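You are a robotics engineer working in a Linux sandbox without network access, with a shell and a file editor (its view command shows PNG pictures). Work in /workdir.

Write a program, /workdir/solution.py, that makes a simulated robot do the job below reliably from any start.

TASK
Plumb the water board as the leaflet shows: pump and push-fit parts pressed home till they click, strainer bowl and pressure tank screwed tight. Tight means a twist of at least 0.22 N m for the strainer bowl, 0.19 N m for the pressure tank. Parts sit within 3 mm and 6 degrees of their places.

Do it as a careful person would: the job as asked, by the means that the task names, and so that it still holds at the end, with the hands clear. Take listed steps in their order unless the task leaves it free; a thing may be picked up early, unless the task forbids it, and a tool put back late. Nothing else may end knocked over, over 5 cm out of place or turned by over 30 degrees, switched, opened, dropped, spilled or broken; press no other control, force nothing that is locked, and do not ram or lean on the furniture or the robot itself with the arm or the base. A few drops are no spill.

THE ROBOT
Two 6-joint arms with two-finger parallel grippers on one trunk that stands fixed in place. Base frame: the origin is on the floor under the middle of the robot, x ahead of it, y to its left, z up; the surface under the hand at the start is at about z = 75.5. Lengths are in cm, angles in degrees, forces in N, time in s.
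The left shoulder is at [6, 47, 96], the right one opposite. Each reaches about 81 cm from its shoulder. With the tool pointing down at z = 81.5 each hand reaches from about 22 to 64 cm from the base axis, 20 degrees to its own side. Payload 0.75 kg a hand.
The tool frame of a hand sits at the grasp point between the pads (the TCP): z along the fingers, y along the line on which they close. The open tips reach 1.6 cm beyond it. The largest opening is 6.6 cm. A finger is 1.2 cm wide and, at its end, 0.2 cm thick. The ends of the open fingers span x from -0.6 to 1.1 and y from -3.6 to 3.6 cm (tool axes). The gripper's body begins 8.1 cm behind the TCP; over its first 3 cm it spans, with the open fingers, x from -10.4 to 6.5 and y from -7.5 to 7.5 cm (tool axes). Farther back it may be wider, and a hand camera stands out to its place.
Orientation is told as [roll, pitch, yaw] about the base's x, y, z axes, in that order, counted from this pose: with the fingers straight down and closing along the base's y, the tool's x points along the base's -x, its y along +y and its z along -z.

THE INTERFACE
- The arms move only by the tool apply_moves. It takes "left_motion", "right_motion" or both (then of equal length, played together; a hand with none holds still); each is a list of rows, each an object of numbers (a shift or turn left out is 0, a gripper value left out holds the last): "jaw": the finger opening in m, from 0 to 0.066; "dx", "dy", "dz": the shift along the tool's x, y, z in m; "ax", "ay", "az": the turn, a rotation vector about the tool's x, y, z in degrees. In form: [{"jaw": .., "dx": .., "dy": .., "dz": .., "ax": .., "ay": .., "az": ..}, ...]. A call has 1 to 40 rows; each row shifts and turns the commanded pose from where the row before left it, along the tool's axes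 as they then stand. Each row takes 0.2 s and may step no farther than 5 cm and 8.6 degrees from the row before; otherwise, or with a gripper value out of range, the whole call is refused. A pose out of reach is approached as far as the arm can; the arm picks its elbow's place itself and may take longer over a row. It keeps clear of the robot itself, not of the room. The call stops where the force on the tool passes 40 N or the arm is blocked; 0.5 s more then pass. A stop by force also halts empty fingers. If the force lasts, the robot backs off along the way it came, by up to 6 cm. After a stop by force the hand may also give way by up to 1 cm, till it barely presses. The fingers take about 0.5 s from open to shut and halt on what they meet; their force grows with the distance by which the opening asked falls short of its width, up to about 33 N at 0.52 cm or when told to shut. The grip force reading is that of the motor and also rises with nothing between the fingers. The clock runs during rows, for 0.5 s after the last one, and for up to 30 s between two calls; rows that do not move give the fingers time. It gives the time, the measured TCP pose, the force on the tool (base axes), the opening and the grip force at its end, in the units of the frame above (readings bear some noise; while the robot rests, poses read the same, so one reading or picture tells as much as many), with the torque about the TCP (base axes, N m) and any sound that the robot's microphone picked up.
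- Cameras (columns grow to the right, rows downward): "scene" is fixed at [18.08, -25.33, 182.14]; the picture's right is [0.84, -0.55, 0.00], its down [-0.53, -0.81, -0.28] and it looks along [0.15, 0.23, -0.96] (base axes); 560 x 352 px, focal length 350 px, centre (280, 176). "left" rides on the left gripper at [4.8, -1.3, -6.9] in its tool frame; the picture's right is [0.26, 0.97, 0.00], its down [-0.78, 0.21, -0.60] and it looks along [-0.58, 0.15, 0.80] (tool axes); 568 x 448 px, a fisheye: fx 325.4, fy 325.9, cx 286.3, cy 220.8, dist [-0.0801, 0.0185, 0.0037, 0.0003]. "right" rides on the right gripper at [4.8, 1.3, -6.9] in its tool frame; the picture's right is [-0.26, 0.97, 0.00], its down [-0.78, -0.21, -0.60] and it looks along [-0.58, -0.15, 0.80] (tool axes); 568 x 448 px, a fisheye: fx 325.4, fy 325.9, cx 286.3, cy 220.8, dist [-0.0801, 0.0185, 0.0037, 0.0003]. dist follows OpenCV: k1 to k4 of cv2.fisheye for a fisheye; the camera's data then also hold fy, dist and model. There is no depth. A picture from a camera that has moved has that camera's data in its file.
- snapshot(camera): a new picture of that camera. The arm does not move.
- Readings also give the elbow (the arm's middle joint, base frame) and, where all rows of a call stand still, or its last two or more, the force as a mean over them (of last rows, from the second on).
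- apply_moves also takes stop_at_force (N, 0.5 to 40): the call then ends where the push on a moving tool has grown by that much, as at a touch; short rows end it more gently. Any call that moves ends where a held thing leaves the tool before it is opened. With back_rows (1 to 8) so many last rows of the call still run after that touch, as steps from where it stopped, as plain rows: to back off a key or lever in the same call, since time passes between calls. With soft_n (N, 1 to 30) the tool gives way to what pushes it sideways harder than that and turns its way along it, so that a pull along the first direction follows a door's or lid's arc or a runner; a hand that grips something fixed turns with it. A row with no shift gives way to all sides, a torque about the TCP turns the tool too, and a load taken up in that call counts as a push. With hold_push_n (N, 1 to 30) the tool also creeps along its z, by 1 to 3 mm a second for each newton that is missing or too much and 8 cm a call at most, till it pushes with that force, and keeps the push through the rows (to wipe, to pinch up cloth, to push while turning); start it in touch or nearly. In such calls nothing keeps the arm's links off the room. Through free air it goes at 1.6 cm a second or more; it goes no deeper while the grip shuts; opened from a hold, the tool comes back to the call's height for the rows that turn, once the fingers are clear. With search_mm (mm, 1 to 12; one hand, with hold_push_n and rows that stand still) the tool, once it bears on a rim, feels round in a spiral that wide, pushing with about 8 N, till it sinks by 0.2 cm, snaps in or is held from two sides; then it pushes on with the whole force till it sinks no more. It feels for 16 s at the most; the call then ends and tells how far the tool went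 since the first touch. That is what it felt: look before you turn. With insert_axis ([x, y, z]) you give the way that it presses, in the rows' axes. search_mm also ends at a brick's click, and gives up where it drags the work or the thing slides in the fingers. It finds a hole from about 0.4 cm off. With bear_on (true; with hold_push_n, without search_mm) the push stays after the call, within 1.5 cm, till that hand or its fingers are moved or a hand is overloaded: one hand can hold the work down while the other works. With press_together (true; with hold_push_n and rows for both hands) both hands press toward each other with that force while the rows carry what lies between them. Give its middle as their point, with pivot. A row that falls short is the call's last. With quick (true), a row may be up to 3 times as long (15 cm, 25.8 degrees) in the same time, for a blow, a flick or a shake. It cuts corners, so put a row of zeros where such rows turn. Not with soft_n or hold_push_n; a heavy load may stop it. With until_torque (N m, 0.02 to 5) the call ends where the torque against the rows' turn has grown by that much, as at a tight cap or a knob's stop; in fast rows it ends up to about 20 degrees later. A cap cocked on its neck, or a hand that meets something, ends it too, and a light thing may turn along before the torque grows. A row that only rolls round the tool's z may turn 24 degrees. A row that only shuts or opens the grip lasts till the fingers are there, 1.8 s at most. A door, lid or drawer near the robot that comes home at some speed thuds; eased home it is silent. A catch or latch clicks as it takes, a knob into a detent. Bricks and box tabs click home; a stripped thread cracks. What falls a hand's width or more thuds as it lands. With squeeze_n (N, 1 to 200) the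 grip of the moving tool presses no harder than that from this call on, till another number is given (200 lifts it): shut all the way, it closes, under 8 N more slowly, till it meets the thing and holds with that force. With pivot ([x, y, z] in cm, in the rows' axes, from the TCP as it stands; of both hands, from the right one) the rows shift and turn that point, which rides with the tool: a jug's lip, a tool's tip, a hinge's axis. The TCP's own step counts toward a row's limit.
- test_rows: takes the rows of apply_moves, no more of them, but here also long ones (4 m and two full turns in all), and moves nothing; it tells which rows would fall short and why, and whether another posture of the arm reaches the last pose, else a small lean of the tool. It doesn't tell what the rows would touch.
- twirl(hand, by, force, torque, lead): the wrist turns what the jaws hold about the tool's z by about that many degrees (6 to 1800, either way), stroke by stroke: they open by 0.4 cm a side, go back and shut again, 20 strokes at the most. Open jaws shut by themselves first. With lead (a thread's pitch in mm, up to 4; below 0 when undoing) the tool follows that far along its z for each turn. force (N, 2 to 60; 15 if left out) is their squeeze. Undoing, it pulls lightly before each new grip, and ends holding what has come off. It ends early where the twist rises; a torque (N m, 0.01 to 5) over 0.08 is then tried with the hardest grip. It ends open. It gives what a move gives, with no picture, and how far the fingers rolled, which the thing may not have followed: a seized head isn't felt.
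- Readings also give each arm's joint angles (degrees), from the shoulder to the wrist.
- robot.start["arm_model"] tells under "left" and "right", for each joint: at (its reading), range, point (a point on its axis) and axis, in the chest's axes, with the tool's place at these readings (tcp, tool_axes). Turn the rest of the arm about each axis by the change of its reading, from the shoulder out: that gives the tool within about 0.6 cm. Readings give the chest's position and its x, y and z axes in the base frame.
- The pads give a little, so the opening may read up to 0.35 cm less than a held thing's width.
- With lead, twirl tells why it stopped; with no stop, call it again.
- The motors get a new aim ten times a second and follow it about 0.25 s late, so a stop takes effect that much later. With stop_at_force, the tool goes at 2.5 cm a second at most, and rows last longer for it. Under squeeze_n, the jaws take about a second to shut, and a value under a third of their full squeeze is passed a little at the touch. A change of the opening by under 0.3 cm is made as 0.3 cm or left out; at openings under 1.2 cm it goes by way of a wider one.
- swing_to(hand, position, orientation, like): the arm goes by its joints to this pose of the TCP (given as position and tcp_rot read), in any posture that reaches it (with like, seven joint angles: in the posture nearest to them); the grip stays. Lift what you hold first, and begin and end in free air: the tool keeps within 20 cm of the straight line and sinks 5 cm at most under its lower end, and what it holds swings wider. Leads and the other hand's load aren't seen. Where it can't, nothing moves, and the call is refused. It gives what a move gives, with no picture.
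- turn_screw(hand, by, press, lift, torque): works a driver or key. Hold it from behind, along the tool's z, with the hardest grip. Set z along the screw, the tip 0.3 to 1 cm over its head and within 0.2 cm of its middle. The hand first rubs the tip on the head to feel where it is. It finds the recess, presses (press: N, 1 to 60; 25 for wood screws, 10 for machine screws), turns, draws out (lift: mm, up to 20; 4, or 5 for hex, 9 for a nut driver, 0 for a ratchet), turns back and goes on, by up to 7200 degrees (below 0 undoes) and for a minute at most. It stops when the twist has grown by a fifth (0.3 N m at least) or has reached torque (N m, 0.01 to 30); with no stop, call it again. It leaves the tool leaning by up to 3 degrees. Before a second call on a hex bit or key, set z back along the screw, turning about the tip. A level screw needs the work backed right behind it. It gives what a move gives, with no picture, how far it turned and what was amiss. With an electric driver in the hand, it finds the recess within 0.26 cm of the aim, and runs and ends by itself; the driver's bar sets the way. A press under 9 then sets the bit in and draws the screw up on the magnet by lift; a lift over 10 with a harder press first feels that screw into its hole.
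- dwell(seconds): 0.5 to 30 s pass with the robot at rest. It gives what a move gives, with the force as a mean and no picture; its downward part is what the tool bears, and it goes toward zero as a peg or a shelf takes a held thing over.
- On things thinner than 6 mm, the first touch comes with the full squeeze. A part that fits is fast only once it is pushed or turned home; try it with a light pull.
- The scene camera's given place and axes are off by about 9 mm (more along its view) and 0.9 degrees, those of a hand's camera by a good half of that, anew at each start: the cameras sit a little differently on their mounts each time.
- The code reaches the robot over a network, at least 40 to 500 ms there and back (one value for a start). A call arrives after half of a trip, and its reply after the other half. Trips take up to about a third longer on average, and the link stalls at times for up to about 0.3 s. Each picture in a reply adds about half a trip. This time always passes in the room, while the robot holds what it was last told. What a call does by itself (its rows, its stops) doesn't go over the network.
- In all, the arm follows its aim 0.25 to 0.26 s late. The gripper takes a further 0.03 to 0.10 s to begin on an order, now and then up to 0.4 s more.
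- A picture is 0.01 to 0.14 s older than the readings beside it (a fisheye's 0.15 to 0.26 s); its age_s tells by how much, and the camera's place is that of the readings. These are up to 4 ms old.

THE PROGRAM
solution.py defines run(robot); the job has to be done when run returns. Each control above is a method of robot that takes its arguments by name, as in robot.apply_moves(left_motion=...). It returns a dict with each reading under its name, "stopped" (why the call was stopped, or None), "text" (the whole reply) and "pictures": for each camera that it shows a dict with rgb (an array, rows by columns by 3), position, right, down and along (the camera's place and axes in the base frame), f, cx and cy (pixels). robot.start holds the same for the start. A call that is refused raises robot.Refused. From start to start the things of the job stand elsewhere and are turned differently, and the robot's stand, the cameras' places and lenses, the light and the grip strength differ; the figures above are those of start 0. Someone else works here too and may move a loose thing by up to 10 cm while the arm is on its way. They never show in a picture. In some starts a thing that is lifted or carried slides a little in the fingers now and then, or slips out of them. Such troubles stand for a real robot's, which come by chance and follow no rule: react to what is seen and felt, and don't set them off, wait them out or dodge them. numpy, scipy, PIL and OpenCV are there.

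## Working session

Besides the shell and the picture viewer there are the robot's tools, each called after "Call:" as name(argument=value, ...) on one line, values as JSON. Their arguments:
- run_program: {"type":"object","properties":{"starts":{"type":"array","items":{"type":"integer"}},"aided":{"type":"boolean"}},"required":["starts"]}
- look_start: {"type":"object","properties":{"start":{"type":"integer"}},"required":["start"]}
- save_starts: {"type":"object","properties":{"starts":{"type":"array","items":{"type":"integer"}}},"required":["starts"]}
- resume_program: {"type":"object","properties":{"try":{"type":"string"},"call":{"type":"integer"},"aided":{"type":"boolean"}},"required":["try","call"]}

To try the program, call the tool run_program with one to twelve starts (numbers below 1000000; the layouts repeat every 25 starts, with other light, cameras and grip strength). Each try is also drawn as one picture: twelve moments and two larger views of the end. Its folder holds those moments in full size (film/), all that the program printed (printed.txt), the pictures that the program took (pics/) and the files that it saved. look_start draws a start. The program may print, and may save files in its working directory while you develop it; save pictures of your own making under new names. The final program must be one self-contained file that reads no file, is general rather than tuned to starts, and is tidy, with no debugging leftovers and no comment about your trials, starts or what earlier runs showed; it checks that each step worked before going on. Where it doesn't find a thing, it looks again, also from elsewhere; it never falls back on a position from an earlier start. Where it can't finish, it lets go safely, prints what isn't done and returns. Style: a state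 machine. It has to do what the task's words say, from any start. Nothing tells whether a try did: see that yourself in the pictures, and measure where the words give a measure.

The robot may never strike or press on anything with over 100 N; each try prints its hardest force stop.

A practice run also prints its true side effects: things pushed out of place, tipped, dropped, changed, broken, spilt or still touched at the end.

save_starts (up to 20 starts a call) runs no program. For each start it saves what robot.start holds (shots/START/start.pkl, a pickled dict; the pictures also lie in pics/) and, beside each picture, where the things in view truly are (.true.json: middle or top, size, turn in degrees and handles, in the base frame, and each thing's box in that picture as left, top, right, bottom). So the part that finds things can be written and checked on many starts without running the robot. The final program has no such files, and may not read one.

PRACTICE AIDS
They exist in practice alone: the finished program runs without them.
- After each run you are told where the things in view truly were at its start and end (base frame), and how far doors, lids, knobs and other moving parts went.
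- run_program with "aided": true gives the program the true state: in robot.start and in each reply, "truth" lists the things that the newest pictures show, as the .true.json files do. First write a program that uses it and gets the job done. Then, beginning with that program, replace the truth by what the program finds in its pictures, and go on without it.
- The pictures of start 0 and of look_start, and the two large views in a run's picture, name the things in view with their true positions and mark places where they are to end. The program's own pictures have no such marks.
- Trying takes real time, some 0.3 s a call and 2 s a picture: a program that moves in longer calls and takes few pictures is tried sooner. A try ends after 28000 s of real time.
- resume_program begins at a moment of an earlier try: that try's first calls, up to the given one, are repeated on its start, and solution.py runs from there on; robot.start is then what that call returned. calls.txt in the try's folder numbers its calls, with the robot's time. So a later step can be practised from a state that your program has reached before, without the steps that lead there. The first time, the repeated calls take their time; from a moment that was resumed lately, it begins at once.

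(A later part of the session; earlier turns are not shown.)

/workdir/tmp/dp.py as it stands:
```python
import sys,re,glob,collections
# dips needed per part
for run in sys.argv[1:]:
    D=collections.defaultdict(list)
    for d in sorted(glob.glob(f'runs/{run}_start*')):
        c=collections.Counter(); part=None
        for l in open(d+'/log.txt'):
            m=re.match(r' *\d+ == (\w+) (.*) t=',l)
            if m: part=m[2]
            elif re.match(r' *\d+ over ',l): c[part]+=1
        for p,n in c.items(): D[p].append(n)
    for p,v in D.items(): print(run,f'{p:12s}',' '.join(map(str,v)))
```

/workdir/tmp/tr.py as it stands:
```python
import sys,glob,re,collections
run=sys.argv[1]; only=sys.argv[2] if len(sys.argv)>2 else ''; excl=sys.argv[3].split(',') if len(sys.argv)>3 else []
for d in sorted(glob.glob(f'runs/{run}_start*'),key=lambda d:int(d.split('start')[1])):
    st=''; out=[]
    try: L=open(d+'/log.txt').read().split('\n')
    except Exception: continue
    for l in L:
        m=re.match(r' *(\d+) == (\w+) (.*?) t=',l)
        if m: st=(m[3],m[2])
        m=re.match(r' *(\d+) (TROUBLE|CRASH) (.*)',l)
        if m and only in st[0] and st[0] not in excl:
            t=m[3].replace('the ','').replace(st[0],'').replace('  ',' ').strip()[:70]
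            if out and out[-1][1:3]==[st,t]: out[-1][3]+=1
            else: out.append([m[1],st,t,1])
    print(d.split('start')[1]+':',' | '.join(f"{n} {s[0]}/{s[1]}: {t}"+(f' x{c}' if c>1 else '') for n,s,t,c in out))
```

Call:
run_program(starts=[210,212,213,214,215,216,217,218,219,220,222,224], aided=true)

```text
start 210: the program ran to its end; ended at 1207 s after 762 calls; force stops 0; side effects: none; picture: runs/047_start210/film.png
truly, at the start (base frame, cm): sealing ring middle [43.5, 41.2, 77.2], turned -92.0 degrees; strainer screen middle [76.9, 31.7, 76.0], turned 59.0 degrees; water pump middle [34.8, -31.5, 77.2], turned -77.0 degrees; strainer bowl middle [36.6, 44.9, 78.6], turned -92.0 degrees; long link pipe middle [37.7, -12.8, 76.6], turned 130.0 degrees; short link pipe middle [65.5, -32.2, 76.8], turned -38.0 degrees; pressure tank middle [64.0, -14.5, 77.2], turned -43.0 degrees; pressure gauge middle [65.8, 26.8, 76.4], turned -23.0 degrees; blanking stop middle [31.7, 27.8, 74.9], turned -18.0 degrees; riser pipe middle [51.3, 35.3, 77.5], turned -92.0 degrees; riser pipe middle [51.6, 45.7, 77.5], turned -92.0 degrees; riser pipe middle [51.5, 40.5, 77.5], turned -92.0 degrees; blue-handled stop valve middle [58.8, 40.3, 79.0], turned -92.0 degrees; red-handled stop valve middle [58.7, 35.1, 79.0], turned -92.0 degrees; green-handled stop valve middle [59.0, 45.5, 79.0], turned -92.0 degrees; parts board middle [48.0, 40.6, 75.9], turned -92.0 degrees
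truly, at the end (base frame, cm): sealing ring middle [41.0, 21.1, 78.0], turned -112.0 degrees; strainer screen middle [40.9, 21.1, 80.2], turned 149.0 degrees; water pump middle [43.5, 1.7, 78.7], turned -90.0 degrees; strainer bowl middle [41.0, 21.0, 80.6], turned 179.0 degrees; long link pipe middle [39.0, 10.5, 80.5], turned 90.0 degrees; short link pipe middle [51.7, 6.0, 80.5], turned -90.0 degrees; pressure tank middle [55.5, -6.5, 85.3], turned -73.0 degrees; pressure gauge middle [55.5, 0.8, 80.3], turned -63.0 degrees; blanking stop middle [55.5, -12.8, 79.6], turned 35.0 degrees; riser pipe middle [55.5, 22.0, 81.0], turned -106.0 degrees; riser pipe middle [55.5, 16.8, 81.0], turned -124.0 degrees; riser pipe middle [55.5, 11.6, 81.0], turned 158.0 degrees; blue-handled stop valve middle [54.8, 22.0, 85.2], turned -90.0 degrees; red-handled stop valve middle [54.8, 16.8, 85.2], turned -90.0 degrees; green-handled stop valve middle [54.8, 11.6, 85.2], turned -90.0 degrees; parts board middle [48.0, 40.6, 75.9], turned -92.0 degrees

start 212: the program ran to its end; ended at 2042 s after 1013 calls; force stops 0; side effects: none; picture: runs/047_start212/film.png
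truly, at the start (base frame, cm): sealing ring middle [42.8, 34.2, 77.2], turned -86.0 degrees; strainer screen middle [54.2, 50.9, 76.0], turned -127.0 degrees; water pump middle [31.1, -33.1, 77.2], turned -88.0 degrees; strainer bowl middle [35.5, 37.2, 78.6], turned -86.0 degrees; long link pipe middle [43.5, -32.5, 77.0], turned -90.0 degrees; short link pipe middle [60.0, -12.1, 75.0], turned 167.0 degrees; pressure tank middle [56.0, -27.7, 79.0], turned -153.0 degrees; pressure gauge middle [29.8, 8.4, 76.4], turned 127.0 degrees; blanking stop middle [56.9, 20.6, 74.9], turned 111.0 degrees; riser pipe middle [51.1, 29.1, 77.5], turned -86.0 degrees; riser pipe middle [50.4, 39.4, 77.5], turned -86.0 degrees; riser pipe middle [50.8, 34.3, 77.5], turned -86.0 degrees; blue-handled stop valve middle [58.1, 34.8, 79.0], turned -86.0 degrees; red-handled stop valve middle [58.5, 29.6, 79.0], turned -86.0 degrees; green-handled stop valve middle [57.8, 39.9, 79.0], turned -86.0 degrees; parts board middle [47.3, 34.0, 75.9], turned -86.0 degrees
truly, at the end (base frame, cm): sealing ring middle [36.0, 15.9, 78.0], turned -139.0 degrees; strainer screen middle [36.0, 16.1, 80.2], turned -179.0 degrees; water pump middle [38.5, -3.3, 78.7], turned -90.0 degrees; strainer bowl middle [36.0, 16.0, 80.6], turned -166.0 degrees; long link pipe middle [34.0, 5.5, 80.5], turned 90.0 degrees; short link pipe middle [46.7, 1.0, 80.5], turned 90.0 degrees; pressure tank middle [50.5, -11.5, 85.3], turned -101.0 degrees; pressure gauge middle [50.5, -4.2, 80.3], turned 16.0 degrees; blanking stop middle [50.5, -17.8, 79.6], turned 66.0 degrees; riser pipe middle [50.5, 17.0, 81.0], turned -93.0 degrees; riser pipe middle [50.5, 11.8, 81.0], turned -115.0 degrees; riser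 pipe middle [50.5, 6.6, 81.0], turned -49.0 degrees; blue-handled stop valve middle [49.8, 17.0, 85.2], turned -89.0 degrees; red-handled stop valve middle [49.8, 11.8, 85.2], turned -90.0 degrees; green-handled stop valve middle [49.8, 6.6, 85.2], turned -88.0 degrees; parts board middle [47.3, 34.0, 75.9], turned -86.0 degrees

start 213: the program ran to its end; ended at 1204 s after 723 calls; force stops 1, the hardest at 40 N; side effects: none; picture: runs/047_start213/film.png
truly, at the start (base frame, cm): sealing ring middle [43.0, 38.0, 77.2], turned -90.0 degrees; strainer screen middle [31.1, 16.7, 76.0], turned -34.0 degrees; water pump middle [33.8, -27.4, 77.2], turned 125.0 degrees; strainer bowl middle [36.0, 41.5, 78.6], turned -90.0 degrees; long link pipe middle [52.0, -33.5, 77.0], turned -77.0 degrees; short link pipe middle [62.7, -11.2, 76.6], turned 19.0 degrees; pressure tank middle [71.6, -32.7, 76.8], turned 7.0 degrees; pressure gauge middle [42.2, 52.3, 76.4], turned 134.0 degrees; blanking stop middle [71.1, 37.3, 74.9], turned 67.0 degrees; riser pipe middle [51.0, 32.3, 77.5], turned -90.0 degrees; riser pipe middle [51.0, 42.7, 77.5], turned -90.0 degrees; riser pipe middle [51.0, 37.5, 77.5], turned -90.0 degrees; blue-handled stop valve middle [58.3, 37.5, 79.0], turned -90.0 degrees; red-handled stop valve middle [58.3, 32.3, 79.0], turned -90.0 degrees; green-handled stop valve middle [58.3, 42.7, 79.0], turned -90.0 degrees; parts board middle [47.5, 37.5, 75.9], turned -90.0 degrees
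truly, at the end (base frame, cm): sealing ring middle [41.1, 21.1, 78.0], turned -115.0 degrees; strainer screen middle [41.0, 21.0, 80.2], turned -40.0 degrees; water pump middle [43.5, 1.7, 78.7], turned -90.0 degrees; strainer bowl middle [41.0, 21.0, 80.6], turned 176.0 degrees; long link pipe middle [39.0, 10.5, 80.5], turned -90.0 degrees; short link pipe middle [51.7, 6.0, 80.5], turned 90.0 degrees; pressure tank middle [55.5, -6.5, 85.3], turned -49.0 degrees; pressure gauge middle [55.5, 0.8, 80.3], turned -117.0 degrees; blanking stop middle [55.5, -12.8, 79.6], turned 99.0 degrees; riser pipe middle [55.5, 22.0, 81.0], turned -105.0 degrees; riser pipe middle [55.5, 16.8, 81.0], turned -120.0 degrees; riser pipe middle [55.5, 11.6, 81.0], turned -113.0 degrees; blue-handled stop valve middle [54.8, 22.0, 85.2], turned -91.0 degrees; red-handled stop valve middle [54.8, 16.8, 85.2], turned -87.0 degrees; green-handled stop valve middle [54.8, 11.6, 85.2], turned -90.0 degrees; parts board middle [47.5, 37.5, 75.9], turned -90.0 degrees

start 214: the program ran to its end; ended at 1528 s after 872 calls; force stops 0; side effects: none; picture: runs/047_start214/film.png
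truly, at the start (base frame, cm): sealing ring middle [41.9, 36.3, 77.2], turned -88.0 degrees; strainer screen middle [31.5, 17.8, 76.0], turned -6.0 degrees; water pump middle [35.2, -34.1, 77.2], turned 146.0 degrees; strainer bowl middle [34.7, 39.5, 78.6], turned -88.0 degrees; long link pipe middle [52.9, -30.8, 77.0], turned -83.0 degrees; short link pipe middle [68.1, 10.4, 75.0], turned 171.0 degrees; pressure tank middle [72.4, -32.9, 76.8], turned -7.0 degrees; pressure gauge middle [31.6, 26.0, 76.4], turned -55.0 degrees; blanking stop middle [71.5, 31.5, 74.9], turned -119.0 degrees; riser pipe middle [50.1, 30.9, 77.5], turned -88.0 degrees; riser pipe middle [49.7, 41.2, 77.5], turned -88.0 degrees; riser pipe middle [49.9, 36.1, 77.5], turned -88.0 degrees; blue-handled stop valve middle [57.2, 36.3, 79.0], turned -88.0 degrees; red-handled stop valve middle [57.4, 31.1, 79.0], turned -88.0 degrees; green-handled stop valve middle [57.0, 41.5, 79.0], turned -88.0 degrees; parts board middle [46.4, 35.9, 75.9], turned -88.0 degrees
truly, at the end (base frame, cm): sealing ring middle [41.0, 21.0, 78.0], turned -133.0 degrees; strainer screen middle [41.0, 21.0, 80.2], turned 8.0 degrees; water pump middle [43.5, 1.7, 78.7], turned -90.0 degrees; strainer bowl middle [41.0, 21.0, 80.6], turned -165.0 degrees; long link pipe middle [39.0, 10.5, 80.5], turned -90.0 degrees; short link pipe middle [51.7, 6.0, 80.5], turned 90.0 degrees; pressure tank middle [55.5, -6.5, 85.3], turned -38.0 degrees; pressure gauge middle [55.5, 0.8, 80.3], turned 176.0 degrees; blanking stop middle [55.5, -12.8, 79.6], turned 166.0 degrees; riser pipe middle [55.5, 22.0, 81.0], turned -93.0 degrees; riser pipe middle [55.5, 16.8, 81.0], turned -115.0 degrees; riser pipe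 middle [55.5, 11.6, 81.0], turned -112.0 degrees; blue-handled stop valve middle [54.8, 22.0, 85.2], turned -89.0 degrees; red-handled stop valve middle [54.8, 16.8, 85.2], turned -88.0 degrees; green-handled stop valve middle [54.8, 11.6, 85.2], turned -88.0 degrees; parts board middle [46.4, 35.9, 75.9], turned -88.0 degrees

start 215: the program ran to its end; ended at 1477 s after 722 calls; force stops 0; side effects: none; picture: runs/047_start215/film.png
truly, at the start (base frame, cm): sealing ring middle [43.6, 33.2, 77.2], turned -88.0 degrees; strainer screen middle [30.3, -13.9, 76.0], turned -129.0 degrees; water pump middle [35.6, -36.1, 77.2], turned -83.0 degrees; strainer bowl middle [36.5, 36.5, 78.6], turned -88.0 degrees; long link pipe middle [50.4, -39.1, 77.0], turned -72.0 degrees; short link pipe middle [66.6, -18.8, 75.0], turned -115.0 degrees; pressure tank middle [71.1, -38.6, 76.8], turned -7.0 degrees; pressure gauge middle [65.7, 15.4, 76.4], turned -69.0 degrees; blanking stop middle [76.0, 42.0, 74.9], turned 165.0 degrees; riser pipe middle [51.8, 27.7, 77.5], turned -88.0 degrees; riser pipe middle [51.5, 38.1, 77.5], turned -88.0 degrees; riser pipe middle [51.6, 32.9, 77.5], turned -88.0 degrees; blue-handled stop valve middle [59.0, 33.1, 79.0], turned -88.0 degrees; red-handled stop valve middle [59.1, 27.9, 79.0], turned -88.0 degrees; green-handled stop valve middle [58.8, 38.3, 79.0], turned -88.0 degrees; parts board middle [48.1, 32.8, 75.9], turned -88.0 degrees
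truly, at the end (base frame, cm): sealing ring middle [41.0, 16.0, 78.0], turned -139.0 degrees; strainer screen middle [40.9, 16.0, 80.2], turned -28.0 degrees; water pump middle [43.5, -3.3, 78.7], turned -90.0 degrees; strainer bowl middle [41.0, 16.0, 80.6], turned -169.0 degrees; long link pipe middle [39.0, 5.5, 80.5], turned 90.0 degrees; short link pipe middle [51.7, 1.0, 80.5], turned -90.0 degrees; pressure tank middle [55.5, -11.5, 85.3], turned -145.0 degrees; pressure gauge middle [55.5, -4.2, 80.3], turned -78.0 degrees; blanking stop middle [55.5, -17.8, 79.6], turned 125.0 degrees; riser pipe middle [55.5, 17.0, 81.0], turned -88.0 degrees; riser pipe middle [55.5, 11.8, 81.0], turned 175.0 degrees; riser pipe middle [55.5, 6.6, 81.0], turned -43.0 degrees; blue-handled stop valve middle [54.8, 17.0, 85.2], turned -89.0 degrees; red-handled stop valve middle [54.8, 11.8, 85.2], turned -89.0 degrees; green-handled stop valve middle [54.8, 6.6, 85.2], turned -89.0 degrees; parts board middle [48.2, 32.8, 75.9], turned -88.0 degrees

start 216: the program ran to its end; ended at 1550 s after 744 calls; force stops 0; side effects: none; picture: runs/047_start216/film.png
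truly, at the start (base frame, cm): sealing ring middle [49.1, 37.8, 77.2], turned -93.0 degrees; strainer screen middle [32.8, 37.6, 76.0], turned 178.0 degrees; water pump middle [38.7, -31.5, 77.2], turned -83.0 degrees; strainer bowl middle [42.3, 41.6, 78.6], turned -93.0 degrees; long link pipe middle [67.7, -12.4, 75.0], turned 93.0 degrees; short link pipe middle [59.7, -31.6, 77.0], turned -84.0 degrees; pressure tank middle [71.7, -40.1, 76.8], turned -29.0 degrees; pressure gauge middle [31.9, 12.1, 76.4], turned -28.0 degrees; blanking stop middle [37.1, 24.0, 74.9], turned 11.0 degrees; riser pipe middle [56.8, 31.6, 77.5], turned -93.0 degrees; riser pipe middle [57.3, 42.0, 77.5], turned -93.0 degrees; riser pipe middle [57.1, 36.8, 77.5], turned -93.0 degrees; blue-handled stop valve middle [64.4, 36.5, 79.0], turned -93.0 degrees; red-handled stop valve middle [64.1, 31.3, 79.0], turned -93.0 degrees; green-handled stop valve middle [64.7, 41.7, 79.0], turned -93.0 degrees; parts board middle [53.6, 37.0, 75.9], turned -93.0 degrees
truly, at the end (base frame, cm): sealing ring middle [41.1, 16.1, 78.0], turned -145.0 degrees; strainer screen middle [40.9, 16.0, 80.2], turned 152.0 degrees; water pump middle [43.5, -3.3, 78.7], turned -90.0 degrees; strainer bowl middle [41.0, 16.0, 80.6], turned 180.0 degrees; long link pipe middle [39.0, 5.5, 80.5], turned 90.0 degrees; short link pipe middle [51.8, 1.0, 80.5], turned -90.0 degrees; pressure tank middle [55.5, -11.5, 85.3], turned -36.0 degrees; pressure gauge middle [55.5, -4.2, 80.3], turned -71.0 degrees; blanking stop middle [55.5, -17.8, 79.6], turned 35.0 degrees; riser pipe middle [55.5, 17.0, 81.0], turned -110.0 degrees; riser pipe middle [55.5, 11.8, 81.0], turned -122.0 degrees; riser pipe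 middle [55.5, 6.6, 81.0], turned -51.0 degrees; blue-handled stop valve middle [54.8, 17.0, 85.2], turned -90.0 degrees; red-handled stop valve middle [54.8, 11.8, 85.2], turned -88.0 degrees; green-handled stop valve middle [54.8, 6.6, 85.2], turned -89.0 degrees; parts board middle [53.6, 37.0, 75.9], turned -93.0 degrees

start 217: the program ran to its end; ended at 2414 s after 1325 calls; force stops 0; side effects: none; picture: runs/047_start217/film.png
truly, at the start (base frame, cm): sealing ring middle [45.2, 32.5, 77.2], turned -92.0 degrees; strainer screen middle [69.0, 12.7, 76.0], turned 162.0 degrees; water pump middle [40.7, -36.7, 77.2], turned -94.0 degrees; strainer bowl middle [38.3, 36.2, 78.6], turned -92.0 degrees; long link pipe middle [40.1, -21.6, 75.0], turned -31.0 degrees; short link pipe middle [70.8, -16.0, 75.0], turned 9.0 degrees; pressure tank middle [77.6, -34.3, 76.8], turned 15.0 degrees; pressure gauge middle [51.1, 45.3, 76.4], turned 164.0 degrees; blanking stop middle [36.8, 14.1, 74.9], turned -69.0 degrees; riser pipe middle [53.0, 26.5, 77.5], turned -92.0 degrees; riser pipe middle [53.3, 36.9, 77.5], turned -92.0 degrees; riser pipe middle [53.2, 31.7, 77.5], turned -92.0 degrees; blue-handled stop valve middle [60.5, 31.5, 79.0], turned -92.0 degrees; red-handled stop valve middle [60.4, 26.3, 79.0], turned -92.0 degrees; green-handled stop valve middle [60.7, 36.7, 79.0], turned -92.0 degrees; parts board middle [49.7, 31.8, 75.9], turned -92.0 degrees
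truly, at the end (base frame, cm): sealing ring middle [45.9, 16.0, 78.0], turned -141.0 degrees; strainer screen middle [46.0, 16.0, 80.2], turned 76.0 degrees; water pump middle [48.5, -3.3, 78.7], turned -90.0 degrees; strainer bowl middle [46.0, 16.0, 80.6], turned -165.0 degrees; long link pipe middle [44.0, 5.5, 80.5], turned 90.0 degrees; short link pipe middle [56.8, 1.0, 80.5], turned 90.0 degrees; pressure tank middle [86.2, -24.6, 77.0], turned -170.0 degrees; pressure gauge middle [60.5, -4.2, 80.3], turned -100.0 degrees; blanking stop middle [60.5, -17.8, 79.6], turned -76.0 degrees; riser pipe middle [60.5, 17.0, 81.0], turned -88.0 degrees; riser pipe middle [60.5, 11.8, 81.0], turned -45.0 degrees; riser pipe middle [60.5, 6.6, 81.0], turned -39.0 degrees; blue-handled stop valve middle [59.8, 17.0, 85.2], turned -89.0 degrees; red-handled stop valve middle [59.8, 11.8, 85.2], turned -89.0 degrees; green-handled stop valve middle [59.8, 6.6, 85.2], turned -89.0 degrees; parts board middle [49.6, 31.9, 75.9], turned -92.0 degrees

start 218: the program ran to its end; ended at 2052 s after 966 calls; force stops 0; side effects: none; picture: runs/047_start218/film.png
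truly, at the start (base frame, cm): sealing ring middle [42.4, 18.4, 77.2], turned -88.0 degrees; strainer screen middle [59.6, 30.5, 76.0], turned 145.0 degrees; water pump middle [35.5, -44.5, 77.2], turned -83.0 degrees; strainer bowl middle [35.3, 21.7, 78.6], turned -88.0 degrees; long link pipe middle [47.7, -47.7, 77.0], turned -94.0 degrees; short link pipe middle [69.0, -42.9, 75.0], turned 32.0 degrees; pressure tank middle [72.6, -25.9, 76.8], turned 175.0 degrees; pressure gauge middle [41.9, 33.3, 76.4], turned -71.0 degrees; blanking stop middle [70.8, 17.1, 74.9], turned 68.0 degrees; riser pipe middle [50.6, 13.0, 77.5], turned -88.0 degrees; riser pipe middle [50.2, 23.4, 77.5], turned -88.0 degrees; riser pipe middle [50.4, 18.2, 77.5], turned -88.0 degrees; blue-handled stop valve middle [57.8, 18.5, 79.0], turned -88.0 degrees; red-handled stop valve middle [58.0, 13.3, 79.0], turned -88.0 degrees; green-handled stop valve middle [57.6, 23.7, 79.0], turned -88.0 degrees; parts board middle [46.9, 18.1, 75.9], turned -88.0 degrees
truly, at the end (base frame, cm): sealing ring middle [41.1, 1.0, 78.0], turned -114.0 degrees; strainer screen middle [41.0, 1.0, 80.2], turned 111.0 degrees; water pump middle [43.5, -18.3, 78.7], turned -90.0 degrees; strainer bowl middle [41.0, 1.0, 80.6], turned 118.0 degrees; long link pipe middle [39.0, -9.5, 80.5], turned -90.0 degrees; short link pipe middle [51.7, -14.0, 80.5], turned -90.0 degrees; pressure tank middle [55.5, -26.5, 85.3], turned 60.0 degrees; pressure gauge middle [55.5, -19.2, 80.3], turned 11.0 degrees; blanking stop middle [77.6, 24.2, 74.9], turned -37.0 degrees; riser pipe middle [55.5, 2.0, 81.0], turned -52.0 degrees; riser pipe middle [55.5, -3.2, 81.0], turned -37.0 degrees; riser pipe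 middle [55.5, -8.4, 81.0], turned -86.0 degrees; blue-handled stop valve middle [54.8, 2.0, 85.2], turned -92.0 degrees; red-handled stop valve middle [54.8, -3.2, 85.2], turned -93.0 degrees; green-handled stop valve middle [54.8, -8.4, 85.2], turned -92.0 degrees; parts board middle [53.6, -48.1, 75.1], turned -94.0 degrees

start 219: the program ran to its end; ended at 1338 s after 727 calls; force stops 0; side effects: none; picture: runs/047_start219/film.png
truly, at the start (base frame, cm): sealing ring middle [44.4, 37.1, 77.2], turned -91.0 degrees; strainer screen middle [57.9, 54.6, 76.0], turned 132.0 degrees; water pump middle [42.4, -31.8, 77.2], turned 95.0 degrees; strainer bowl middle [37.5, 40.7, 78.6], turned -91.0 degrees; long link pipe middle [54.4, -30.2, 77.0], turned -88.0 degrees; short link pipe middle [58.2, -15.8, 76.6], turned 117.0 degrees; pressure tank middle [74.7, -31.9, 77.1], turned -60.0 degrees; pressure gauge middle [29.3, 12.9, 76.4], turned -43.0 degrees; blanking stop middle [29.2, 29.4, 74.9], turned -43.0 degrees; riser pipe middle [52.2, 31.2, 77.5], turned -91.0 degrees; riser pipe middle [52.5, 41.6, 77.5], turned -91.0 degrees; riser pipe middle [52.4, 36.4, 77.5], turned -91.0 degrees; blue-handled stop valve middle [59.7, 36.2, 79.0], turned -91.0 degrees; red-handled stop valve middle [59.6, 31.0, 79.0], turned -91.0 degrees; green-handled stop valve middle [59.8, 41.4, 79.0], turned -91.0 degrees; parts board middle [48.9, 36.5, 75.9], turned -91.0 degrees
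truly, at the end (base frame, cm): sealing ring middle [41.0, 21.0, 78.0], turned -144.0 degrees; strainer screen middle [41.0, 21.0, 80.2], turned 86.0 degrees; water pump middle [43.5, 1.7, 78.7], turned -90.0 degrees; strainer bowl middle [41.0, 21.0, 80.6], turned -175.0 degrees; long link pipe middle [39.0, 10.5, 80.5], turned -90.0 degrees; short link pipe middle [51.8, 6.0, 80.5], turned 90.0 degrees; pressure tank middle [55.5, -6.5, 85.3], turned -101.0 degrees; pressure gauge middle [55.5, 0.8, 80.3], turned 162.0 degrees; blanking stop middle [55.5, -12.8, 79.6], turned 35.0 degrees; riser pipe middle [55.5, 22.0, 81.0], turned -93.0 degrees; riser pipe middle [55.5, 16.8, 81.0], turned -124.0 degrees; riser pipe middle [55.5, 11.6, 81.0], turned -115.0 degrees; blue-handled stop valve middle [54.8, 22.0, 85.2], turned -91.0 degrees; red-handled stop valve middle [54.8, 16.8, 85.2], turned -90.0 degrees; green-handled stop valve middle [54.8, 11.6, 85.2], turned -88.0 degrees; parts board middle [48.9, 36.5, 75.9], turned -91.0 degrees

start 220: the program ran to its end; ended at 1591 s after 979 calls; force stops 0; side effects: none; picture: runs/047_start220/film.png
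truly, at the start (base frame, cm): sealing ring middle [43.0, 38.0, 77.2], turned -90.0 degrees; strainer screen middle [40.8, 53.7, 76.0], turned -140.0 degrees; water pump middle [37.0, -27.9, 77.2], turned -68.0 degrees; strainer bowl middle [36.0, 41.5, 78.6], turned -90.0 degrees; long link pipe middle [51.9, -32.8, 77.0], turned -78.0 degrees; short link pipe middle [66.1, -11.4, 75.0], turned 152.0 degrees; pressure tank middle [72.0, -35.2, 76.8], turned 1.0 degrees; pressure gauge middle [60.6, 50.4, 76.4], turned 171.0 degrees; blanking stop middle [31.4, 15.5, 74.9], turned -16.0 degrees; riser pipe middle [51.0, 32.3, 77.5], turned -90.0 degrees; riser pipe middle [51.0, 42.7, 77.5], turned -90.0 degrees; riser pipe middle [51.0, 37.5, 77.5], turned -90.0 degrees; blue-handled stop valve middle [58.3, 37.5, 79.0], turned -90.0 degrees; red-handled stop valve middle [58.3, 32.3, 79.0], turned -90.0 degrees; green-handled stop valve middle [58.3, 42.7, 79.0], turned -90.0 degrees; parts board middle [47.5, 37.5, 75.9], turned -90.0 degrees
truly, at the end (base frame, cm): sealing ring middle [41.0, 20.9, 78.0], turned -116.0 degrees; strainer screen middle [41.0, 21.0, 80.2], turned 178.0 degrees; water pump middle [43.5, 1.7, 78.7], turned -90.0 degrees; strainer bowl middle [41.0, 21.0, 80.6], turned -166.0 degrees; long link pipe middle [39.0, 10.5, 80.5], turned -90.0 degrees; short link pipe middle [51.7, 6.0, 80.5], turned -90.0 degrees; pressure tank middle [55.5, -6.5, 85.3], turned -47.0 degrees; pressure gauge middle [55.5, 0.8, 80.3], turned -178.0 degrees; blanking stop middle [55.5, -12.8, 79.6], turned 35.0 degrees; riser pipe middle [55.5, 22.0, 81.0], turned -90.0 degrees; riser pipe middle [55.5, 16.8, 81.0], turned -114.0 degrees; riser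 pipe middle [55.5, 11.6, 81.0], turned -36.0 degrees; blue-handled stop valve middle [54.8, 22.0, 85.2], turned -90.0 degrees; red-handled stop valve middle [54.8, 16.8, 85.2], turned -89.0 degrees; green-handled stop valve middle [54.8, 11.6, 85.2], turned -90.0 degrees; parts board middle [47.5, 37.5, 75.9], turned -90.0 degrees

start 222: the program ran to its end; ended at 1389 s after 809 calls; force stops 1, the hardest at 40 N; side effects: none; picture: runs/047_start222/film.png
truly, at the start (base frame, cm): sealing ring middle [43.0, 38.0, 77.2], turned -90.0 degrees; strainer screen middle [64.3, 21.9, 76.0], turned -146.0 degrees; water pump middle [35.4, -31.7, 77.2], turned 174.0 degrees; strainer bowl middle [36.0, 41.5, 78.6], turned -90.0 degrees; long link pipe middle [35.9, -17.1, 75.0], turned -28.0 degrees; short link pipe middle [64.9, -15.1, 75.0], turned 26.0 degrees; pressure tank middle [67.2, -29.8, 76.8], turned -5.0 degrees; pressure gauge middle [39.1, 54.2, 76.4], turned -74.0 degrees; blanking stop middle [62.8, 16.1, 74.9], turned -39.0 degrees; riser pipe middle [51.0, 32.3, 77.5], turned -90.0 degrees; riser pipe middle [51.0, 42.7, 77.5], turned -90.0 degrees; riser pipe middle [51.0, 37.5, 77.5], turned -90.0 degrees; blue-handled stop valve middle [58.3, 37.5, 79.0], turned -90.0 degrees; red-handled stop valve middle [58.3, 32.3, 79.0], turned -90.0 degrees; green-handled stop valve middle [58.3, 42.7, 79.0], turned -90.0 degrees; parts board middle [47.5, 37.5, 75.9], turned -90.0 degrees
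truly, at the end (base frame, cm): sealing ring middle [40.9, 21.0, 78.0], turned -119.0 degrees; strainer screen middle [41.0, 21.1, 80.2], turned 126.0 degrees; water pump middle [43.5, 1.7, 78.7], turned -90.0 degrees; strainer bowl middle [41.0, 21.0, 80.6], turned -180.0 degrees; long link pipe middle [39.0, 10.5, 80.5], turned 90.0 degrees; short link pipe middle [51.7, 6.0, 80.5], turned 90.0 degrees; pressure tank middle [55.5, -6.5, 85.3], turned -110.0 degrees; pressure gauge middle [55.5, 0.8, 80.3], turned 32.0 degrees; blanking stop middle [55.5, -12.8, 79.6], turned 53.0 degrees; riser pipe middle [55.5, 22.0, 81.0], turned -100.0 degrees; riser pipe middle [55.5, 16.8, 81.0], turned -115.0 degrees; riser pipe middle [55.5, 11.6, 81.0], turned -110.0 degrees; blue-handled stop valve middle [54.8, 22.0, 85.2], turned -89.0 degrees; red-handled stop valve middle [54.8, 16.8, 85.2], turned -89.0 degrees; green-handled stop valve middle [54.8, 11.6, 85.2], turned -90.0 degrees; parts board middle [47.4, 37.5, 75.9], turned -90.0 degrees

start 224: the program ran to its end; ended at 1470 s after 846 calls; force stops 0; side effects: none; picture: runs/047_start224/film.png
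truly, at the start (base frame, cm): sealing ring middle [43.8, 16.6, 77.2], turned -88.0 degrees; strainer screen middle [54.1, 32.7, 76.0], turned -68.0 degrees; water pump middle [34.9, -51.4, 77.2], turned -77.0 degrees; strainer bowl middle [36.7, 19.8, 78.6], turned -88.0 degrees; long link pipe middle [29.2, -26.4, 75.0], turned -81.0 degrees; short link pipe middle [68.4, -43.3, 76.6], turned 14.0 degrees; pressure tank middle [67.7, -23.4, 76.8], turned 36.0 degrees; pressure gauge middle [62.9, -7.4, 76.1], turned 27.0 degrees; blanking stop middle [40.5, 33.2, 74.9], turned -69.0 degrees; riser pipe middle [52.0, 11.2, 77.5], turned -88.0 degrees; riser pipe middle [51.6, 21.6, 77.5], turned -88.0 degrees; riser pipe middle [51.8, 16.4, 77.5], turned -88.0 degrees; blue-handled stop valve middle [59.1, 16.7, 79.0], turned -88.0 degrees; red-handled stop valve middle [59.3, 11.5, 79.0], turned -88.0 degrees; green-handled stop valve middle [58.9, 21.9, 79.0], turned -88.0 degrees; parts board middle [48.3, 16.3, 75.9], turned -88.0 degrees
truly, at the end (base frame, cm): sealing ring middle [41.1, 1.0, 78.0], turned -119.0 degrees; strainer screen middle [41.0, 1.1, 80.2], turned -96.0 degrees; water pump middle [43.5, -18.3, 78.7], turned -90.0 degrees; strainer bowl middle [41.0, 1.0, 80.6], turned -143.0 degrees; long link pipe middle [39.0, -9.5, 80.5], turned -90.0 degrees; short link pipe middle [51.7, -14.0, 80.5], turned 90.0 degrees; pressure tank middle [55.5, -26.5, 85.3], turned 138.0 degrees; pressure gauge middle [55.5, -19.2, 80.3], turned -166.0 degrees; blanking stop middle [55.5, -32.8, 79.6], turned -125.0 degrees; riser pipe middle [55.5, 2.0, 81.0], turned -54.0 degrees; riser pipe middle [55.5, -3.2, 81.0], turned -44.0 degrees; riser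 pipe middle [55.5, -8.4, 81.0], turned -60.0 degrees; blue-handled stop valve middle [54.8, 2.0, 85.2], turned -92.0 degrees; red-handled stop valve middle [54.8, -3.2, 85.2], turned -92.0 degrees; green-handled stop valve middle [54.8, -8.4, 85.2], turned -91.0 degrees; parts board middle [54.5, -47.5, 75.1], turned -90.0 degrees
```

```bash
cd /workdir; python3 tmp/tr.py 047; python3 tmp/dp.py 047 | cut -c1-200; grep -h "seen in" runs/047_start*/log.txt | cut -c1-80
```

```text
210: 284 long link/lift: right arm stopped in row 6 (right hand): held thing left tool; command
212: 430 long link/dip: does not go in | 759 gauge/pick: fingers met something at
213: 
214: 
215: 
216: 264 long link/pick: fingers missed
217: 339 tank/set_down: right arm stopped in row 9 (right hand): held thing left tool; command | 397 tank/pick: has not been seen x11 | 957 tank/pick: no grip on is in reach | 1031 gauge/pick: is not in its place
218: 498 stop/pick: is not in its place | 513 stop/pick: no grip on is in reach x12
219: 
220: 454 long link/dip: does not go in
222: 494 stop/pick: left arm ped in row 1 (left hand): force on tool passed its limit at 4
224: 439 stop/pick: is not in its place
047 pump         1 1 1 1 1 1 1 1 1 1 1 1
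047 screen       2 1 1 1 1 1 1 1 1 1 1 1
047 bowl         1 1 1 1 1 1 1 1 1 1 1 1
047 short link   1 1 2 1 1 1 1 1 1 1 1 1
047 long link    1 18 1 2 1 1 1 1 2 12 1 1
047 tank         1 1 1 2 1 1 1 1 2 1 1
047 stop         1 2 1 1 1 1 1 1 1 1 1
047 gauge        1 1 1 1 1 1 1 2 1 1 1 3
047 green riser  1 1 1 1 1 1 1 1 1 1 1 1
047 red riser    1 1 1 1 1 1 1 1 1 1 1 1
047 blue riser   1 1 1 2 1 1 1 1 1 1 1 1
047 green valve  1 1 1 1 1 1 1 1 1 2 1 2
047 red valve    1 1 1 1 1 1 1 1 1 1 1 1
047 blue valve   1 1 1 1 1 1 1 1 1 1 1 1
 167 seen in h=0.32 xy=[-0.16 -0.26] tilt=[0.03 0.65 0.28] F=[3.60 -4.40 3.50] T
 155 seen in h=0.14 xy=[0.03 0.07] tilt=[-1.48 -1.01 0.02] F=[10.10 -10.50 -4.00
 148 seen in h=0.16 xy=[-0.01 0.05] tilt=[0.68 -0.31 -0.11] F=[0.30 -1.20 4.00] 
 137 seen in h=0.18 xy=[0.01 0.06] tilt=[-0.16 -1.43 -0.11] F=[3.80 -2.90 6.00] 
 147 seen in h=0.23 xy=[-0.09 -0.19] tilt=[-0.80 0.69 0.30] F=[-8.30 12.20 3.50]
 151 seen in h=0.07 xy=[0.08 -0.09] tilt=[-0.64 -0.97 -0.05] F=[2.90 -1.30 4.10]
 141 seen in h=0.22 xy=[-0.02 -0.01] tilt=[-0.64 0.76 0.03] F=[4.90 -3.10 4.50] 
 192 seen in h=0.10 xy=[0.02 -0.07] tilt=[-2.53 -1.69 0.14] F=[1.10 -0.50 5.70] 
 137 seen in h=0.21 xy=[0.02 0.07] tilt=[-0.16 -1.38 -0.23] F=[11.30 -9.90 -4.10
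 155 seen in h=0.02 xy=[0.09 0.02] tilt=[1.09 -0.39 -0.16] F=[0.00 -0.40 6.50] T
 142 seen in h=0.10 xy=[-0.02 0.12] tilt=[1.11 -0.28 -0.22] F=[4.60 -0.30 7.10] 
 146 seen in h=0.05 xy=[0.14 0.05] tilt=[-0.75 -1.97 -0.00] F=[-8.50 11.20 1.90]
```

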